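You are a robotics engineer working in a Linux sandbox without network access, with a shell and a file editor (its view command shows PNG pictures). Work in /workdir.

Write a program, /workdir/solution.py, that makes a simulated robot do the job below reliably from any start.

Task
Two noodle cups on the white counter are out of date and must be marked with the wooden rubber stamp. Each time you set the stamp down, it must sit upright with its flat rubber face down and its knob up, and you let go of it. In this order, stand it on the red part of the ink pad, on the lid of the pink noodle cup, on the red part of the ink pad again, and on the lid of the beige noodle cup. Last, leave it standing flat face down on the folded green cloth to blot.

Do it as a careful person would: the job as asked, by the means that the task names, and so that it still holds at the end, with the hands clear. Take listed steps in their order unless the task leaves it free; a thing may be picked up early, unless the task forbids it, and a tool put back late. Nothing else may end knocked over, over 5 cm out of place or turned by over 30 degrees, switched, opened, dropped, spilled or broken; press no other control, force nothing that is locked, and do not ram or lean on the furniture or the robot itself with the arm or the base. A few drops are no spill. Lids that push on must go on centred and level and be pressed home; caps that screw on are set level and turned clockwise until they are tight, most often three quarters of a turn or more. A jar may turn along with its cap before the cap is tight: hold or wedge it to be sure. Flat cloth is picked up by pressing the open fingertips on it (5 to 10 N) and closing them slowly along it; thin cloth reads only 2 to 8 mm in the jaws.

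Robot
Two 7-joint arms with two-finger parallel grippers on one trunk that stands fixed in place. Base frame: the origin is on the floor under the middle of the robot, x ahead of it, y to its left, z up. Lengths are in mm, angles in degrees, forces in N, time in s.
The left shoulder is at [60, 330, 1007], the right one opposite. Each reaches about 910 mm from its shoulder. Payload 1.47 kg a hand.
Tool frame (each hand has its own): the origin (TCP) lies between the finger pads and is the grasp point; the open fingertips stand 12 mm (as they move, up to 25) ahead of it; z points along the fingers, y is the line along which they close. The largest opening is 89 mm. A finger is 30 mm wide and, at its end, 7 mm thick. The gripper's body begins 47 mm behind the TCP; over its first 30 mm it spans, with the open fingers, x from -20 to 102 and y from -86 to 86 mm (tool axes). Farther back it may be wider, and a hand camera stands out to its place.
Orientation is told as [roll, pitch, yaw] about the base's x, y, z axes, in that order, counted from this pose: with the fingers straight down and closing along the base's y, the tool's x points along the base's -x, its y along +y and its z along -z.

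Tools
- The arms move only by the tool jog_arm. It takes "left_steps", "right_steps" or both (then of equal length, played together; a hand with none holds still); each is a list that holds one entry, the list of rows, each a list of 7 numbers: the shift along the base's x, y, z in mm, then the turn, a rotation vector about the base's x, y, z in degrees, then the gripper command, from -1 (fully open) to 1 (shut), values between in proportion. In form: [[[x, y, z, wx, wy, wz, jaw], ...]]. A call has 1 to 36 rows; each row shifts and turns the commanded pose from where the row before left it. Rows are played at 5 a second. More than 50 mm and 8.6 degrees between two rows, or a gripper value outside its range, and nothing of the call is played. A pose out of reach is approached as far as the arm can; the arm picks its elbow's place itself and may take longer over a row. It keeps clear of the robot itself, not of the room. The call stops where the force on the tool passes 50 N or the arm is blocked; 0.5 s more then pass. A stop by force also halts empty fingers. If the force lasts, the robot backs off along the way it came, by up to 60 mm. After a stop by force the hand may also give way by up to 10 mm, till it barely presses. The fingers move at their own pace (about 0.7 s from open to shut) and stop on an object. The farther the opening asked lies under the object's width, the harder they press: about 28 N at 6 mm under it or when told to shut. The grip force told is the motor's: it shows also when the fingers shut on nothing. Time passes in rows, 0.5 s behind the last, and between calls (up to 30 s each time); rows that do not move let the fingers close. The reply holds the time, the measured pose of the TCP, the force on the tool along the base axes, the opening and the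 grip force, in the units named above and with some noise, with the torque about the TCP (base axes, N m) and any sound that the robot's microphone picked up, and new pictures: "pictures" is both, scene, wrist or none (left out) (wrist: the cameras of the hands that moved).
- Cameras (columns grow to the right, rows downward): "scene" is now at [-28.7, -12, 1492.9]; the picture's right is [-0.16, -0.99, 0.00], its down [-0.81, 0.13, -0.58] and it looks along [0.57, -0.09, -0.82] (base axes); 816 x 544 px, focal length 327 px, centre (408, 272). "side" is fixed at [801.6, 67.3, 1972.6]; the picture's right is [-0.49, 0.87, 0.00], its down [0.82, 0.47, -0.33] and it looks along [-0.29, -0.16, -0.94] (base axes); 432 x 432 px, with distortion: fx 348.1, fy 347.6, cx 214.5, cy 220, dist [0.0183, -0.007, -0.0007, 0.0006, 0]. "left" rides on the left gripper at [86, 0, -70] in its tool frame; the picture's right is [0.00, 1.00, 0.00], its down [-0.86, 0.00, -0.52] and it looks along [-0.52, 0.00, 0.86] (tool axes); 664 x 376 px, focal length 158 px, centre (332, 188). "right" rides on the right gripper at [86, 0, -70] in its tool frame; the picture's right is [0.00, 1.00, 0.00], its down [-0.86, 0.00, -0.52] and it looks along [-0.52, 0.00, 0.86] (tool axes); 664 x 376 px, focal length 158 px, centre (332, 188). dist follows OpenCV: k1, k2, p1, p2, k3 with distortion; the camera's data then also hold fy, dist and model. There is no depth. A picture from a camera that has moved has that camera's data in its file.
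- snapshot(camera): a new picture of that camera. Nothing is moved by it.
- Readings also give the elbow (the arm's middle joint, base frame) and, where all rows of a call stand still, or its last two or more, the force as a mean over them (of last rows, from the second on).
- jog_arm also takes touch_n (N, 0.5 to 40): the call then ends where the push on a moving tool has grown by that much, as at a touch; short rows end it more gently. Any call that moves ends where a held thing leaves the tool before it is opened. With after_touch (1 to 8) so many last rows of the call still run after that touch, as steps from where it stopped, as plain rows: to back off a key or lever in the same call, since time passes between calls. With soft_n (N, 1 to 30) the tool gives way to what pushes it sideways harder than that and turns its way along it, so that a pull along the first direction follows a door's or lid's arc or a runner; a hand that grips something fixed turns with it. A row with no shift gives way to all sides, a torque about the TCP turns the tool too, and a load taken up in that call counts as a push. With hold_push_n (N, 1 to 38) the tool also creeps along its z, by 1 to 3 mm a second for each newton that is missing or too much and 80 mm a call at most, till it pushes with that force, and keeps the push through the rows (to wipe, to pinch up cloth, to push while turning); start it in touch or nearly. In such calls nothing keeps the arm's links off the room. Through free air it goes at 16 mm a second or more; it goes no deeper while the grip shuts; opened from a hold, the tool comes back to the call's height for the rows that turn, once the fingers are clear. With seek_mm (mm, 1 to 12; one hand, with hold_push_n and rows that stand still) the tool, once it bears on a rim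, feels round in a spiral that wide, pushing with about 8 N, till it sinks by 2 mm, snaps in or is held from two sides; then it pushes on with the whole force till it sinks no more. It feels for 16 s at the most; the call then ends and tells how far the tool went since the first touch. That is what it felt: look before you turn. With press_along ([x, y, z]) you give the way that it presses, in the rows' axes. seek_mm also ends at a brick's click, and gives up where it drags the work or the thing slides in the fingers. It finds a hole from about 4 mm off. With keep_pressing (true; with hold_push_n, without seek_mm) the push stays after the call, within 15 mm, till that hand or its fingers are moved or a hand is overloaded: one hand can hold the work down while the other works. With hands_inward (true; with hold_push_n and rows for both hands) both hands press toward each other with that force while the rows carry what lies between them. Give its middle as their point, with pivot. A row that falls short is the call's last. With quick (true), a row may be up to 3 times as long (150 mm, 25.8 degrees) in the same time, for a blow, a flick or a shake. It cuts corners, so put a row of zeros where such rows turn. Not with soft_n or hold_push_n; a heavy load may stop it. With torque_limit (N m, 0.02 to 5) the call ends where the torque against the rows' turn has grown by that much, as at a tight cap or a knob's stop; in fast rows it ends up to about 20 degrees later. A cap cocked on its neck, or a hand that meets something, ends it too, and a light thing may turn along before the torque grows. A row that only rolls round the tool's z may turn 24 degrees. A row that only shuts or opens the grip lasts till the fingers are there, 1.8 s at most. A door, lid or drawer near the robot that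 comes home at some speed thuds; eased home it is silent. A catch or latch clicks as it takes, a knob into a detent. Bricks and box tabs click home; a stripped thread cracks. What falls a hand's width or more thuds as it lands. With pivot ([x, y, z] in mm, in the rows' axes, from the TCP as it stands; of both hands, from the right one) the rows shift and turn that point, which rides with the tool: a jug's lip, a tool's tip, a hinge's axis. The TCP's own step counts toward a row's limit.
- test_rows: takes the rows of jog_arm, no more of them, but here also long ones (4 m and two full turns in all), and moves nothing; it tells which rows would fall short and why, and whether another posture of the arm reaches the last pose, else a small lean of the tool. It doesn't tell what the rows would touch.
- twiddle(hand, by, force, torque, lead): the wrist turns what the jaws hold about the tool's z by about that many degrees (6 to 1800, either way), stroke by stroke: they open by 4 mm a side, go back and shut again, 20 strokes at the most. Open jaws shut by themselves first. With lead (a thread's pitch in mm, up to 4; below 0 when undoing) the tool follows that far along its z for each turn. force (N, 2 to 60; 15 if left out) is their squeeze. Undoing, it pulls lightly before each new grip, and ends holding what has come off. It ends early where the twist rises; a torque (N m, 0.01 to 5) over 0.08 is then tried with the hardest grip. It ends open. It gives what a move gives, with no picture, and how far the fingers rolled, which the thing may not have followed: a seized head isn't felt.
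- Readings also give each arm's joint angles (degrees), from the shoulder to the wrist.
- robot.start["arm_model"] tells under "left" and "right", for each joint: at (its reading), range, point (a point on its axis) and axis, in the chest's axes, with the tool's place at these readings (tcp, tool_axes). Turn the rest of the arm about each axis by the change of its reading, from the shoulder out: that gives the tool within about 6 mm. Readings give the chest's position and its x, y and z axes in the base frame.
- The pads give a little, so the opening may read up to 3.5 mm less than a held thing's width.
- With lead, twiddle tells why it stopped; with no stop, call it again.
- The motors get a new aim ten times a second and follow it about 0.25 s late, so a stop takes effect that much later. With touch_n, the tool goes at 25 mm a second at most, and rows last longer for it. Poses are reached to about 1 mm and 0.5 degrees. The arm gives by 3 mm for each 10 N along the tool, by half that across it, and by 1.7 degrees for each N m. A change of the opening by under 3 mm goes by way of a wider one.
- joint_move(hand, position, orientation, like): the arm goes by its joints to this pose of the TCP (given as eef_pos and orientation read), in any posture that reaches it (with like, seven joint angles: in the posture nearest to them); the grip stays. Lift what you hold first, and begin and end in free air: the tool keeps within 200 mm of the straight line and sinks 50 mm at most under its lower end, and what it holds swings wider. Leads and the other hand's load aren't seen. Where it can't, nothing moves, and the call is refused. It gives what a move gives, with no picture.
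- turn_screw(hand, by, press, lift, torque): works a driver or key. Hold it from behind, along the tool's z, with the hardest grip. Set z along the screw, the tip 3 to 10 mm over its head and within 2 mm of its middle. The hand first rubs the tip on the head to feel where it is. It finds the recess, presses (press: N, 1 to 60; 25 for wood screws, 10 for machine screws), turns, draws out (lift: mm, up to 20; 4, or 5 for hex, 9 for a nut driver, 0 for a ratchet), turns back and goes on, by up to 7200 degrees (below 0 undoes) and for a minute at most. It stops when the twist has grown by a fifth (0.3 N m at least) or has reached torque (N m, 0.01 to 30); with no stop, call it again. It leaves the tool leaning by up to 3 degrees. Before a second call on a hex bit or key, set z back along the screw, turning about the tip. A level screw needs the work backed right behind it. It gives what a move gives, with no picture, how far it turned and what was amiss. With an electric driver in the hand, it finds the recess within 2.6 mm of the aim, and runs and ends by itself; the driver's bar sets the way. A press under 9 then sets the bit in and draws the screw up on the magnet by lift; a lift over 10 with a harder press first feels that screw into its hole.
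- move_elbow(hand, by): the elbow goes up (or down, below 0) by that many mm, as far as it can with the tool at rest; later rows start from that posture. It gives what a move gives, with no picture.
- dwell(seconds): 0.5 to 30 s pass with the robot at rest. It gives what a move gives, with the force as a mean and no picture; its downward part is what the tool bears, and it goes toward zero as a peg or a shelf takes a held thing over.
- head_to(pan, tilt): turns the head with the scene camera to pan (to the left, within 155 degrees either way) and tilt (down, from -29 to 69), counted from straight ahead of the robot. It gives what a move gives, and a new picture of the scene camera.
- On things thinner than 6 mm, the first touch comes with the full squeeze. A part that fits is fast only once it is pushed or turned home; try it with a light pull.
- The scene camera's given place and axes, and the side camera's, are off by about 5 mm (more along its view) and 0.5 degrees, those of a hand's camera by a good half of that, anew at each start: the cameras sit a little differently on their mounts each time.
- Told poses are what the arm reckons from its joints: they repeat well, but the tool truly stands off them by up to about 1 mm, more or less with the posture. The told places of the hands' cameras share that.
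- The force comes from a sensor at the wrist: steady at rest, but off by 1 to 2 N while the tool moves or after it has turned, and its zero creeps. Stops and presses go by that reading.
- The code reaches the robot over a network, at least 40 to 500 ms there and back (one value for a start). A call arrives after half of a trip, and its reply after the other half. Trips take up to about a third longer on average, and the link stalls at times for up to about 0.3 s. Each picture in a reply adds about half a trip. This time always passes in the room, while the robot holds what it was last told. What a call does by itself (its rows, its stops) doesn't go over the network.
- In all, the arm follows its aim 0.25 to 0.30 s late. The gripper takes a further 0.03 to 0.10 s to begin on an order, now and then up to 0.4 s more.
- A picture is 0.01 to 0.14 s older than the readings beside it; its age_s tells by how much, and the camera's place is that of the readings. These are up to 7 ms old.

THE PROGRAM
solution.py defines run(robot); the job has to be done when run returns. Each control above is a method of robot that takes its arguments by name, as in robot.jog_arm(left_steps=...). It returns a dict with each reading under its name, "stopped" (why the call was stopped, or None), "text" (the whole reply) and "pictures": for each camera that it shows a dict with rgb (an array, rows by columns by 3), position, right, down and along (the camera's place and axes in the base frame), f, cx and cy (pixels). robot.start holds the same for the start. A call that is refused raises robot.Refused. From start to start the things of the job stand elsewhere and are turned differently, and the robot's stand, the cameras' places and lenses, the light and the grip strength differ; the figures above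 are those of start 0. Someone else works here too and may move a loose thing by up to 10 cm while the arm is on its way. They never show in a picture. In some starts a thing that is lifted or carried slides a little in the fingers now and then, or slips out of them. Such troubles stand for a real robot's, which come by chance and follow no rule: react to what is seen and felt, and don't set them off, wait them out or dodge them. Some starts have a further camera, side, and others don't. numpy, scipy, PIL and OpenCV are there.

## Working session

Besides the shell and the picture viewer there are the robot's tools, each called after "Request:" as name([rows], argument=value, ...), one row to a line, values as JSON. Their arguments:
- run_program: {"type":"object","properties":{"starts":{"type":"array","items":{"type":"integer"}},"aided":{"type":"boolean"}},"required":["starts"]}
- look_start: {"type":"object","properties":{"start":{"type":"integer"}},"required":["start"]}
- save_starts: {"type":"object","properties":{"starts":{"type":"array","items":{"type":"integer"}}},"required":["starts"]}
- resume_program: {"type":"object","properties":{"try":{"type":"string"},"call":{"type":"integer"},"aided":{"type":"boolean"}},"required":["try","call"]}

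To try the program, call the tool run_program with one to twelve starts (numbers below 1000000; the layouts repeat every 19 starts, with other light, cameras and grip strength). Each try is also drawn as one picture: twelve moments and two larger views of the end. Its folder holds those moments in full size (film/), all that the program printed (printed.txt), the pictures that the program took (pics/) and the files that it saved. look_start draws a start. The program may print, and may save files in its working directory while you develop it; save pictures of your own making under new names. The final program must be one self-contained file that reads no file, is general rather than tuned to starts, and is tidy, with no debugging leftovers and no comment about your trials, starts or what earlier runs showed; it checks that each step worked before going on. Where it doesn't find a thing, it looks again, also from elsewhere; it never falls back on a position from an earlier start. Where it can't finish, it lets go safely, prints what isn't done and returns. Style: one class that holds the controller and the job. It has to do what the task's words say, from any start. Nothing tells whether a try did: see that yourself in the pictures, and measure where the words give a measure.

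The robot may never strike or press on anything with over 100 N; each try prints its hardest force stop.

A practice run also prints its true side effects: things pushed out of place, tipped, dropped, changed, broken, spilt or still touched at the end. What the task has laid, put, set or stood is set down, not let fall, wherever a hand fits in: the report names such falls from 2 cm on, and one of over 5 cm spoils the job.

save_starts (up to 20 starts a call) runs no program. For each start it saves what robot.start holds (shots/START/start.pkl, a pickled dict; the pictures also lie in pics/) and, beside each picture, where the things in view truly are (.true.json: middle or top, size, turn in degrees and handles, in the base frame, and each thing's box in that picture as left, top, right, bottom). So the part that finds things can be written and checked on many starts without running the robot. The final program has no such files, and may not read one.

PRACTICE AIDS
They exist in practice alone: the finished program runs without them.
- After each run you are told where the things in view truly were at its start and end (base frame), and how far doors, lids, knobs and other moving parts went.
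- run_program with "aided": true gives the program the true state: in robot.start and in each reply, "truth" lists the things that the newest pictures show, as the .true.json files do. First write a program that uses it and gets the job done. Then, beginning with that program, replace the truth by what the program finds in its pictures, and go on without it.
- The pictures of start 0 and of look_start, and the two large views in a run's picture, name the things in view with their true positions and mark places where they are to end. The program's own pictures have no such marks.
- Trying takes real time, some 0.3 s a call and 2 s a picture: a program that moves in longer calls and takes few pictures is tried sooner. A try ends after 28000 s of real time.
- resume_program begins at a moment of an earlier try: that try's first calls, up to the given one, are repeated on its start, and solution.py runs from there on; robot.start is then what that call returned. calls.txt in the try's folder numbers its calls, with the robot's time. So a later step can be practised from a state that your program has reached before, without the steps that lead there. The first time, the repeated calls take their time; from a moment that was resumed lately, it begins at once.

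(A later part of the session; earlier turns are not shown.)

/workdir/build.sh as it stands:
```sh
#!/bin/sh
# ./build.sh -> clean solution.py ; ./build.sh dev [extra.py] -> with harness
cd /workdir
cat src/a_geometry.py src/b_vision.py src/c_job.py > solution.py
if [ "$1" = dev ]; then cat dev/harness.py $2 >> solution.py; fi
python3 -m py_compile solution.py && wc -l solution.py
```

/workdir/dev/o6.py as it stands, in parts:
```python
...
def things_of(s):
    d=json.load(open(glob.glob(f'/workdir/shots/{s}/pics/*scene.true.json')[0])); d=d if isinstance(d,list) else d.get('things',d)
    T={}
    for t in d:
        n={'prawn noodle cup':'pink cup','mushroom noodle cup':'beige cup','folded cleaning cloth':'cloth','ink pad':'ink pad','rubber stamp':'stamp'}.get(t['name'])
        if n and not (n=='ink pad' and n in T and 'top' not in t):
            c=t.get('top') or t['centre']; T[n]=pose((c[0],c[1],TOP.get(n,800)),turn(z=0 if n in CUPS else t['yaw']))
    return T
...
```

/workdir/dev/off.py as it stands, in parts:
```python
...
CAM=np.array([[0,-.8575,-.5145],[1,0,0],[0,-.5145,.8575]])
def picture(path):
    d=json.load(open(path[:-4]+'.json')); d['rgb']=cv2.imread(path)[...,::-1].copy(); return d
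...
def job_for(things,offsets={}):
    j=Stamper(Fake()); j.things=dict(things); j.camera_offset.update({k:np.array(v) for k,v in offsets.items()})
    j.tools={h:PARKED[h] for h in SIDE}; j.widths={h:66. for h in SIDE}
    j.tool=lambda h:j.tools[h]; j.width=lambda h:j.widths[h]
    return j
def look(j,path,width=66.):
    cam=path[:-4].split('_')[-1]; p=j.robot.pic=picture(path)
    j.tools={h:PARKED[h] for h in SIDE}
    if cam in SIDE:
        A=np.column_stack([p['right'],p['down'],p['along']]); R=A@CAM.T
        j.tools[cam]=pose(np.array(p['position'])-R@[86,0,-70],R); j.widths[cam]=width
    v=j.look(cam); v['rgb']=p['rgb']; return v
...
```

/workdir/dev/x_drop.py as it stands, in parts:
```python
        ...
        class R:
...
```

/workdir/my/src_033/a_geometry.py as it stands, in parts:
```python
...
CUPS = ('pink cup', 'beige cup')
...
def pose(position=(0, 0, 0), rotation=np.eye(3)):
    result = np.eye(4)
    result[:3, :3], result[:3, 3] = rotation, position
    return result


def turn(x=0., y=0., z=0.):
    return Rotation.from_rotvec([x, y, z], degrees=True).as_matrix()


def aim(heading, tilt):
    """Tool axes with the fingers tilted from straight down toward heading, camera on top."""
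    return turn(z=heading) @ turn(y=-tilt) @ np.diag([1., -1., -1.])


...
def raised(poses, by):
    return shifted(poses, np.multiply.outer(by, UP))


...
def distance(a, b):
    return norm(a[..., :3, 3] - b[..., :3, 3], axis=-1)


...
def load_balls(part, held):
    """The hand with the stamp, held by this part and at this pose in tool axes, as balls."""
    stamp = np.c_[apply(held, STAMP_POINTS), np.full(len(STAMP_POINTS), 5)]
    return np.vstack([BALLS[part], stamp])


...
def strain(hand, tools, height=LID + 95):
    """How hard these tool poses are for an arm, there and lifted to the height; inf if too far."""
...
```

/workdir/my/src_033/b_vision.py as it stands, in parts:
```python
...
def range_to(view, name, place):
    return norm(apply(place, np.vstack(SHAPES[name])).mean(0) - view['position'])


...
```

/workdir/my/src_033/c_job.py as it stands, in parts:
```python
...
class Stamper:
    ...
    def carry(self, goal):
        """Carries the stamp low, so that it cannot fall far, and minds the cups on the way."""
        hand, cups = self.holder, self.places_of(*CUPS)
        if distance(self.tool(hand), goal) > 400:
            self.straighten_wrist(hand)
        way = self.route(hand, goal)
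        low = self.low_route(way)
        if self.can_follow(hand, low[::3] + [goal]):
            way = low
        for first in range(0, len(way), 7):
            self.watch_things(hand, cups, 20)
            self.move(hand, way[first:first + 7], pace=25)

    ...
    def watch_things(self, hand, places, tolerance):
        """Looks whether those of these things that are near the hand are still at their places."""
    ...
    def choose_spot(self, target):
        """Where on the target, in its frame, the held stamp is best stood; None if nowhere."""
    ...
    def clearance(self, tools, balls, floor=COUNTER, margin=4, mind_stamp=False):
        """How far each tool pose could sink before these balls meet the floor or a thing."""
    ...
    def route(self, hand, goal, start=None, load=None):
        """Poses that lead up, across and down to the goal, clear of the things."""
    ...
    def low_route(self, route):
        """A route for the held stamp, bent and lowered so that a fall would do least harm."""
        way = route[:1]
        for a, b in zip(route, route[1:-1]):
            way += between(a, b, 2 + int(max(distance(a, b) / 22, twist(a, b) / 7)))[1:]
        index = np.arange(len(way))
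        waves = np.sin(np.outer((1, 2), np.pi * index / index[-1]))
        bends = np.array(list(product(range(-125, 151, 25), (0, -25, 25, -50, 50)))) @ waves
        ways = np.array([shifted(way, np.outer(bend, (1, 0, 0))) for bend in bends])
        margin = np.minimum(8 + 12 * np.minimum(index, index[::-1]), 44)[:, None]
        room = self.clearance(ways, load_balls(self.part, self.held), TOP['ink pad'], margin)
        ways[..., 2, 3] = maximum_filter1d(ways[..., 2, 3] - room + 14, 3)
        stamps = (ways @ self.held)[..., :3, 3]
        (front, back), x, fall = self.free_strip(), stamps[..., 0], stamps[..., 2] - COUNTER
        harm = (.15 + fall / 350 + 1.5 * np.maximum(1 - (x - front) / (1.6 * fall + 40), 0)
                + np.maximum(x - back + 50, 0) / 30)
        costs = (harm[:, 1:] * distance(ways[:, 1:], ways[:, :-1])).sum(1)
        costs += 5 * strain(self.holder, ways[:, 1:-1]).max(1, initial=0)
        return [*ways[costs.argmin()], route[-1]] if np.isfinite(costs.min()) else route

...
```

View /workdir/my/a.png

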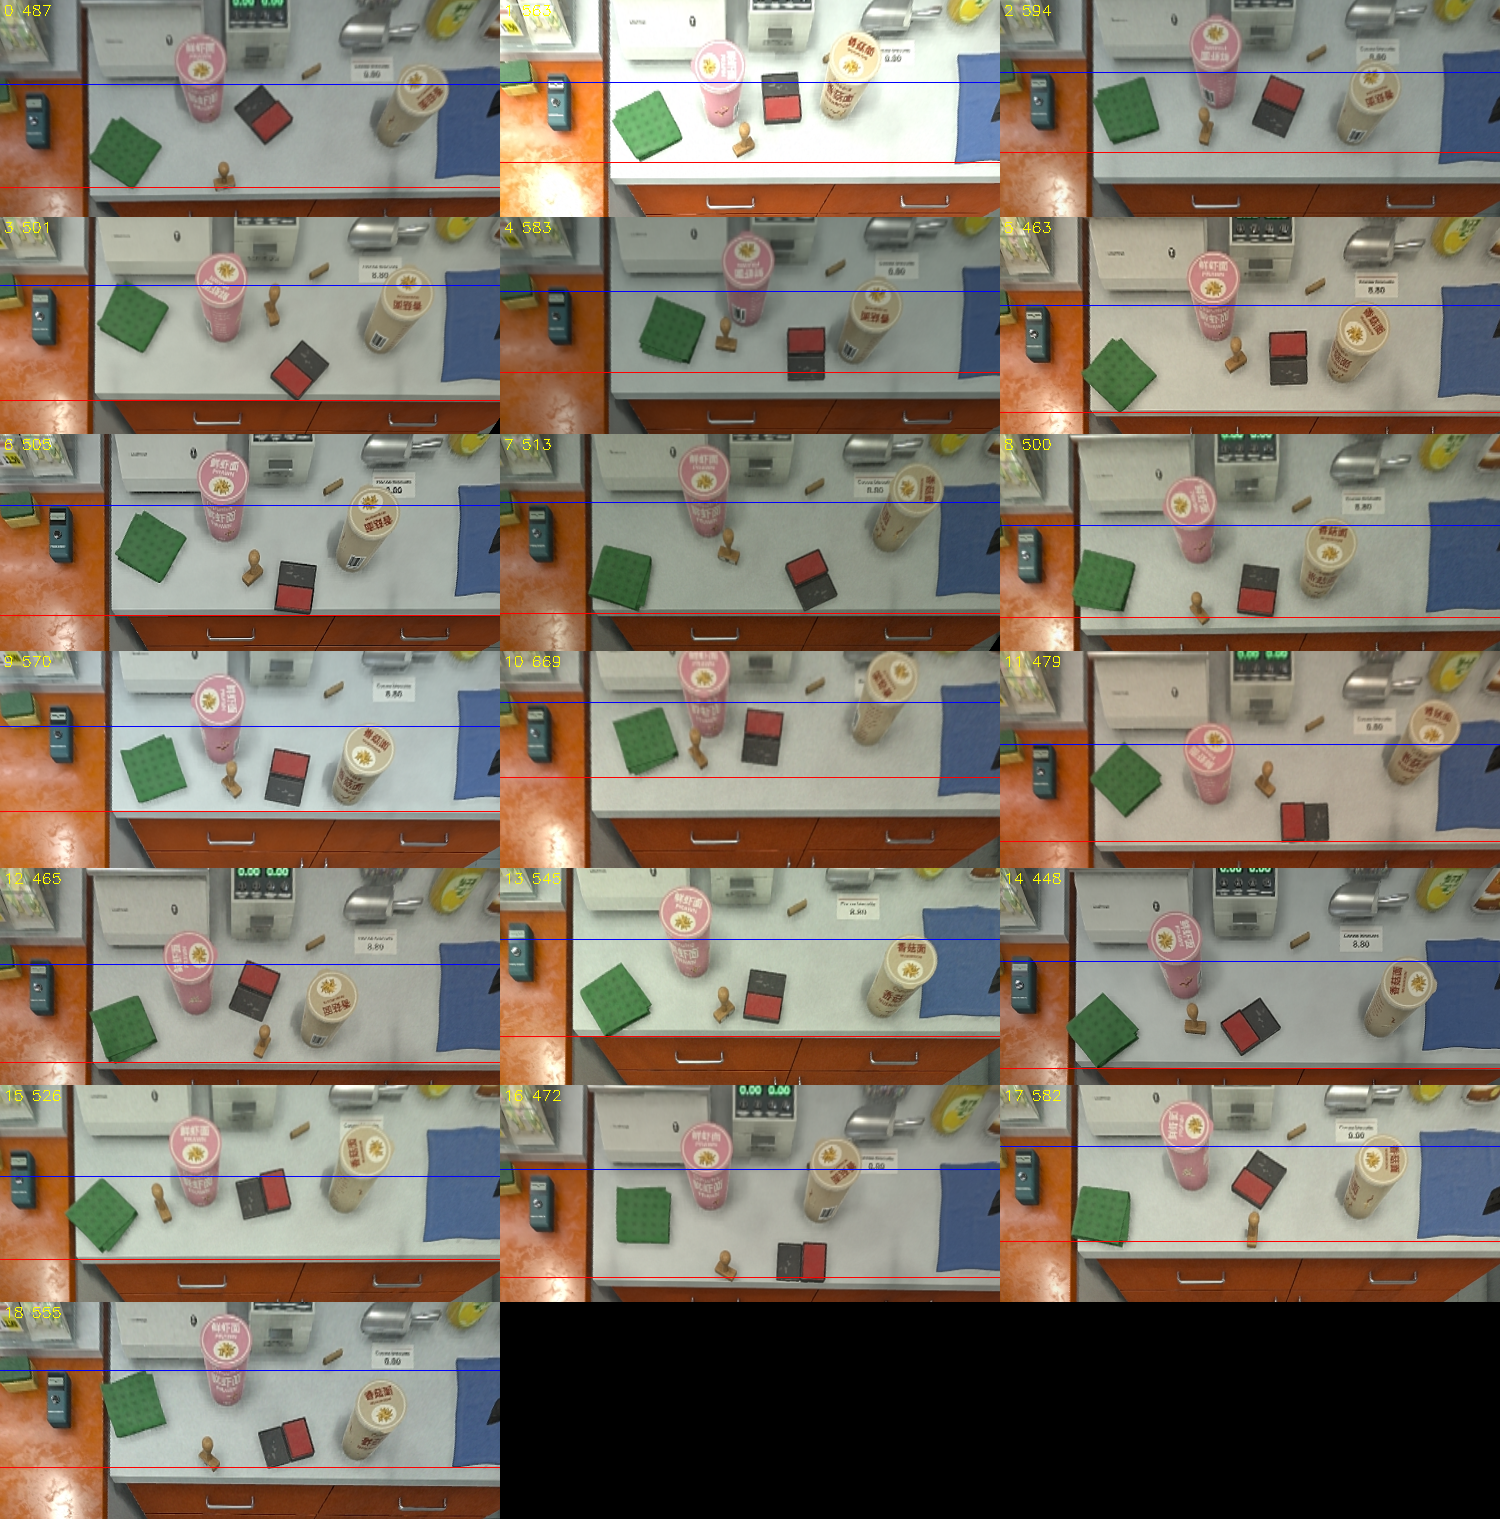

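```bash
cd /workdir/dev && cat path.py; python3 path.py 033_start150 125 170; sed -n 120,172p ../runs/033_start150/calls.txt | cut -c1-150
```

```text
"""path.py run first last: tool poses at the hand pictures, and a montage"""
import sys,glob; sys.path.insert(0,'/workdir/dev')
from off import *
run,a,b=sys.argv[1],int(sys.argv[2]),int(sys.argv[3]); ims=[]
for f in sorted(glob.glob(f'/workdir/runs/{run}/pics/*.json')):
    n=int(f.split('/')[-1][:3])
    if not a<=n<=b: continue
    p=json.load(open(f)); A=np.column_stack([p['right'],p['down'],p['along']]); R=A@CAM.T
    t=pose(np.array(p['position'])-R@[86,0,-70],R)
    if 'scene' not in f and 'side' not in f: print(f.split('/')[-1],t[:3,3].round(),'tilt',angle(t[:3,2],-UP).round(),'head',bearing(t[:3,2]).round(),'cam',t[2,0].round(1))
    im=cv2.resize(cv2.imread(f[:-4]+'png'),(498,282)); cv2.putText(im,f.split('/')[-1][:-5],(3,15),0,.5,(0,255,255),1); ims.append(im)
ims=ims[:9]
while len(ims)%3: ims.append(ims[0]*0)
cv2.imwrite('/workdir/my/a.png',np.vstack([np.hstack(ims[i:i+3]) for i in range(0,len(ims),3)]))
126_right.json [ 781. -335. 1001.] tilt 28.0 head 22.0 cam 0.5
128_right.json [ 709. -399. 1008.] tilt 28.0 head 24.0 cam 0.5
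130_right.json [ 711. -391.  999.] tilt 25.0 head 13.0 cam 0.4
134_right.json [ 710. -390.  984.] tilt 25.0 head 13.0 cam 0.4
137_right.json [ 710. -390. 1036.] tilt 25.0 head 13.0 cam 0.4
141_right.json [ 703. -389. 1032.] tilt 60.0 head -9.0 cam 0.9
144_right.json [ 704. -387.  977.] tilt 60.0 head -9.0 cam 0.9
153_right.json [ 704. -388. 1009.] tilt 28.0 head -5.0 cam 0.5
155_right.json [ 748. -257.  999.] tilt 33.0 head 8.0 cam 0.5
158_right.json [ 731. -104.  904.] tilt 40.0 head 20.0 cam 0.6
160_right.json [656.  49. 903.] tilt 47.0 head 32.0 cam 0.7
166_right.json [ 609.  186. 1031.] tilt 53.0 head 40.0 cam 0.8
120 179.9 s jog_arm
121 180.3 s snapshot
122 182.0 s jog_arm
123 183.6 s jog_arm
124 185.3 s jog_arm
125 185.7 s snapshot
126 186.5 s test_rows
127 188.7 s jog_arm
128 189.2 s test_rows
129 189.6 s snapshot
130 192.5 s jog_arm
131 192.9 s snapshot
132 196.5 s jog_arm
133 196.9 s snapshot
134 200.1 s jog_arm
135 200.5 s snapshot
136 203.4 s jog_arm
137 205.8 s dwell
138 207.6 s jog_arm
139 210.2 s jog_arm
140 210.6 s snapshot
141 216.0 s jog_arm
142 218.1 s joint_move
143 218.7 s test_rows
144 221.6 s jog_arm
145 222.1 s snapshot
146 222.8 s test_rows
147 224.5 s jog_arm
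148 224.9 s snapshot
149 226.8 s test_rows
150 228.9 s jog_arm
151 229.4 s snapshot
152 230.1 s test_rows
153 231.7 s jog_arm
154 232.2 s snapshot
155 237.2 s jog_arm
156 238.4 s joint_move
157 238.8 s snapshot
158 239.7 s snapshot
159 240.8 s test_rows
160 243.3 s jog_arm
161 243.8 s snapshot
162 245.3 s test_rows
163 247.5 s jog_arm
164 247.9 s snapshot
165 248.6 s test_rows
166 250.2 s jog_arm
167 250.6 s snapshot
168 252.8 s test_rows
169 254.8 s jog_arm
170 255.2 s snapshot
171 255.9 s test_rows
172 257.7 s jog_arm
```

```bash
cd /workdir/dev && cat ../runs/033_start148/printed.txt; cat > o10.py <<'E'
# errors of the cup estimates in the hand pictures of a run
from off import *
from o6 import things_of
import glob
for run in sys.argv[1:]:
    s=int(run.split('start')[1])%19; T=things_of(s); T.pop('stamp'); out=[]
    for f in sorted(glob.glob(f'/workdir/runs/{run}/pics/*.png'))[6:]:
        if 'scene' in f or 'side' in f: continue
        j=job_for(T); v=look(j,f,40.)
        for c in CUPS:
            d=distance(j.things[c],T[c])
            if d>11: out.append(f"{f.split('/')[-1][:5]}{c[0]}:{d:.0f}@{range_to(v,c,T[c]):.0f}")
    print(run,' '.join(out))
E
python3 o10.py $(cd ../runs; ls -d 033_start*)
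```

```text
On the way to the ink pad: the pink cup has been moved.
On the way to the ink pad: the beige cup has been moved.
On the way to the pink cup: the beige cup has been moved.
On the way to the ink pad: the beige cup has been moved.
On the way to the cloth: the beige cup has been moved.
Both cups are stamped and the stamp stands on the cloth.
033_start143 059_rp:12@229
033_start144 
033_start145 
033_start146 
033_start147 
033_start148 039_lb:11@361 058_lb:12@271 062_lb:13@270 125_lb:12@270
033_start149 
033_start150 
033_start151 
033_start152 
033_start154 
033_start155 
```

```bash
cd /workdir && python3 - <<'E'
p='src/c_job.py'; s=open(p).read()
s=s.replace("self.watch_things(hand, cups, 20)","self.watch_things(hand, cups, 30)")
s=s.replace("1.5 * np.maximum(1 - (x - front) / (1.6 * fall + 40), 0)","2 * np.maximum(1 - (x - front) / (fall + 90), 0)")
open(p,'w').write(s)
E
diff -r src my/src_033; cd dev; python3 o6.py
```

```text
diff -r src/c_job.py my/src_033/c_job.py
159c159
<             self.watch_things(hand, cups, 30)
---
>             self.watch_things(hand, cups, 20)
619c619
<         harm = (.15 + fall / 350 + 2 * np.maximum(1 - (x - front) / (fall + 90), 0)
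---
>         harm = (.15 + fall / 350 + 1.5 * np.maximum(1 - (x - front) / (1.6 * fall + 40), 0)
[604.01 231.95 868.91] 0.09469173299999767
```

View /workdir/my/low.png

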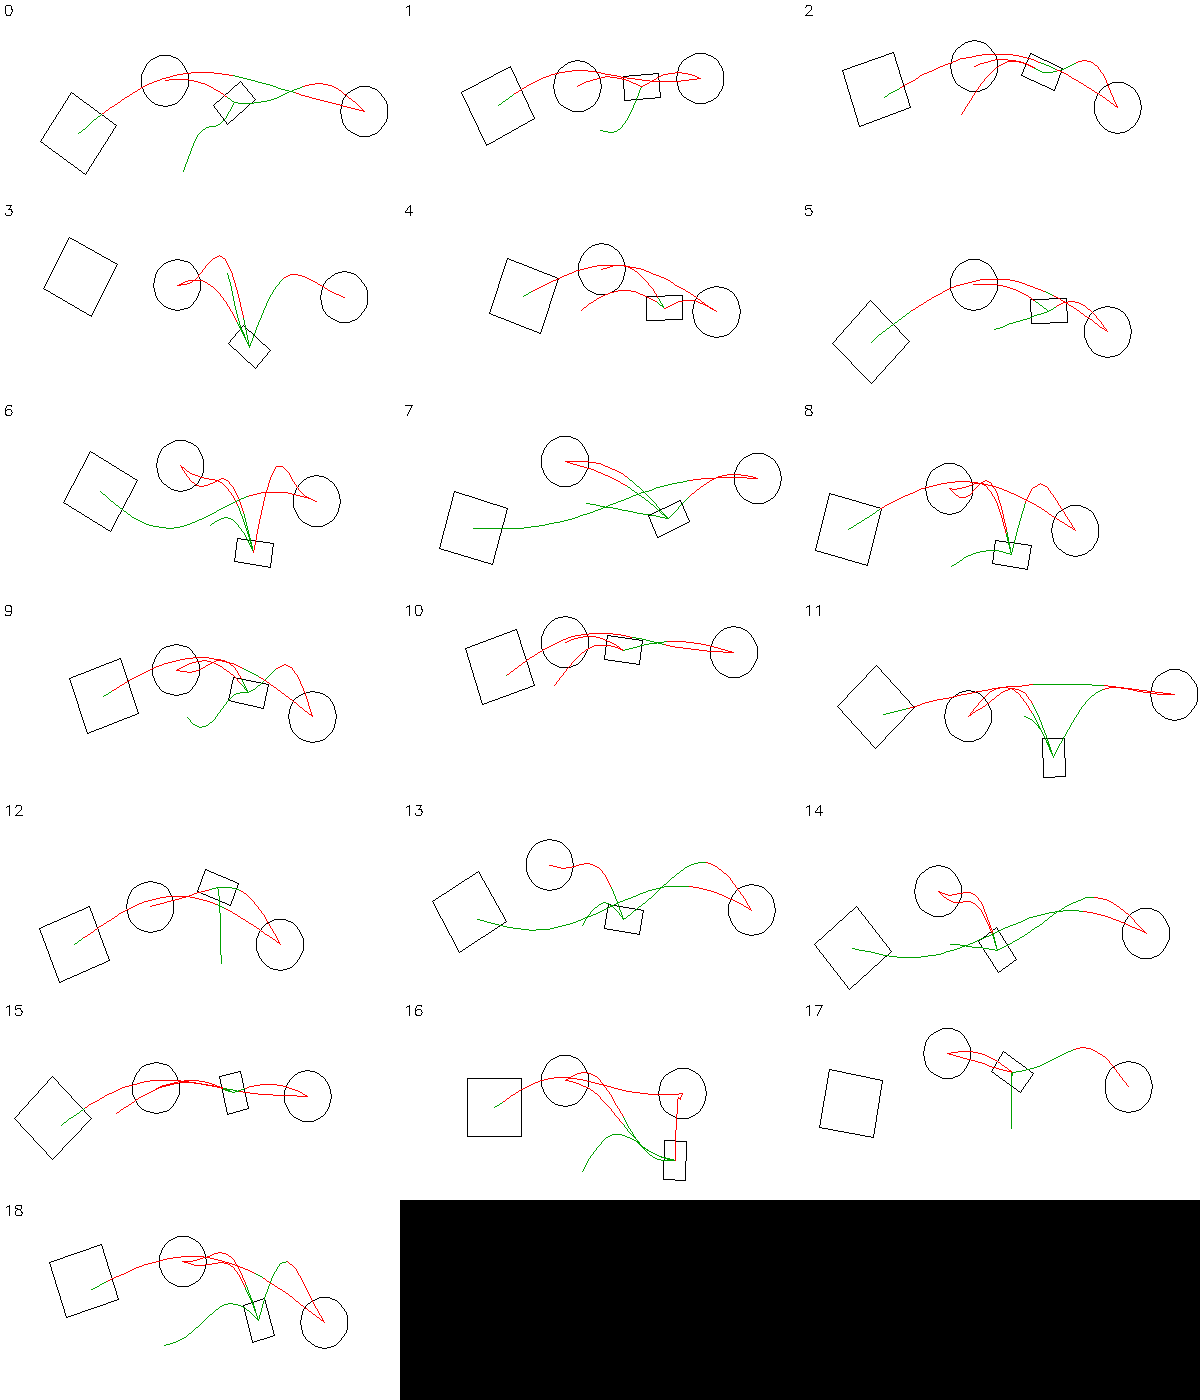

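```bash
cd /workdir && python3 - <<'E'
p='src/c_job.py'; s=open(p).read()
s=s.replace("2 * np.maximum(1 - (x - front) / (fall + 90), 0)","4 * np.maximum(1 - (x - front) / (1.2 * fall + 80), 0) ** 2")
open(p,'w').write(s)
E
grep -n "harm" src/c_job.py; cd dev; cat > o11.py <<'E'
from off import *
from o6 import things_of
T=things_of(17); T.pop('stamp'); j=job_for(T); j.can_follow=lambda *a:True
p=picture('/workdir/runs/033_start150/pics/153_right.png'); A=np.column_stack([p['right'],p['down'],p['along']]); R=A@CAM.T
t=pose(np.array(p['position'])-R@[86,0,-70],R); j.tools['right']=t
for yaw in (0,45,90):
    st=pose((704+3,-388,912+38),turn(z=yaw)); j.holder,j.part,j.held='right','knob',inv(t)@st
    spots,c=j.spots('right','cloth',3); tools=spots@inv(j.held); g=tools[np.argmin(c+strain('right',tools))]
    g=pose((655,360,915),aim(45,55)); low=j.low_route(j.route('right',g))
    print(np.array([(x@j.held)[:3,3] for x in low[::3]]).round().T)
E
python3 o11.py; python3 o6.py
```

```text
606:        """A route for the held stamp, bent and lowered so that a fall would do least harm."""
619:        harm = (.15 + fall / 350 + 4 * np.maximum(1 - (x - front) / (1.2 * fall + 80), 0) ** 2
621:        costs = (harm[:, 1:] * distance(ways[:, 1:], ways[:, :-1])).sum(1)
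[[ 707.]
 [-388.]
 [ 950.]]
[[ 707.]
 [-388.]
 [ 950.]]
[[ 707.]
 [-388.]
 [ 950.]]
[635.12 227.35 832.75] 0.09542121500000178
```

View /workdir/my/low.png

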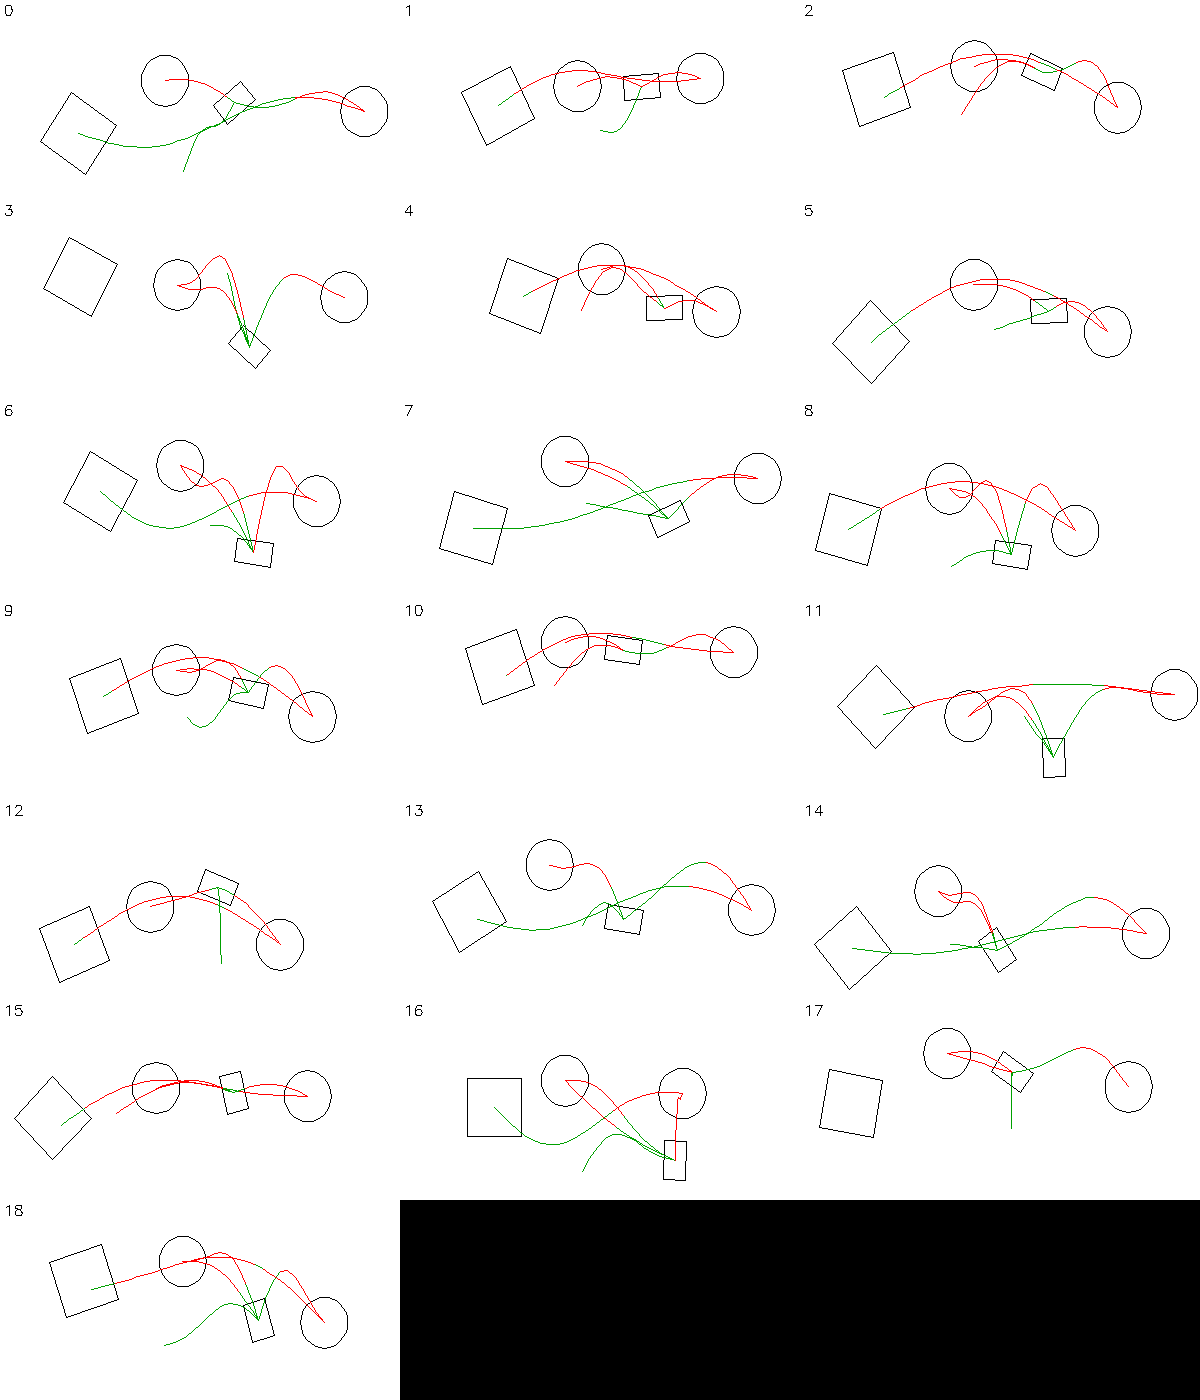

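```bash
cd /workdir/dev && cat > o11.py <<'E'
from off import *
from o6 import things_of
T=things_of(17); T.pop('stamp'); j=job_for(T); j.can_follow=lambda *a:True
def tool(n):
    p=picture(f'/workdir/runs/033_start150/pics/{n}_right.png'); A=np.column_stack([p['right'],p['down'],p['along']]); R=A@CAM.T
    return pose(np.array(p['position'])-R@[86,0,-70],R)
j.tools['right']=tool(153)
j.holder,j.part,j.held='right','knob',inv(tool(144))@pose((712,-388,912),turn(z=90))
spot=j.choose_spot('cloth'); g=T['cloth']@spot@inv(j.held); g=raised(g,20-j.clearance(g,load_balls('knob',j.held),margin=12))
low=j.low_route(j.route('right',g))
print(np.array([(x@j.held)[:3,3] for x in low[::3]]).round().T)
E
python3 o11.py
```

```text
Traceback (most recent call last):
  File "/workdir/dev/o11.py", line 9, in <module>
    spot=j.choose_spot('cloth'); g=T['cloth']@spot@inv(j.held); g=raised(g,20-j.clearance(g,load_balls('knob',j.held),margin=12))
                                   ~~~~~~~~~~^~~~~
ValueError: matmul: Input operand 1 does not have enough dimensions (has 0, gufunc core with signature (n?,k),(k,m?)->(n?,m?) requires 1)
```

```bash
cd /workdir/dev && sed -i "s/T.pop('stamp'); j=/T.pop('stamp'); T['cloth']=shifted(T['cloth'],(-8,-14,0)); j=/" o11.py && python3 o11.py
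```

```text
[[ 677.  701.  727.  753.  779.  800.  812.  812.  796.  764.  718.  662.]
 [-385. -321. -257. -193. -128.  -63.    1.   67.  132.  197.  263.  329.]
 [ 942.  942.  941.  863.  842.  859.  932.  937.  936.  935.  933.  840.]]
```

```bash
cd /workdir && ./build.sh && awk 'length>100' solution.py | wc -l && cp solution.py my/solution_034.py && cp -r src my/src_034
```

```text
1347 solution.py
0
```

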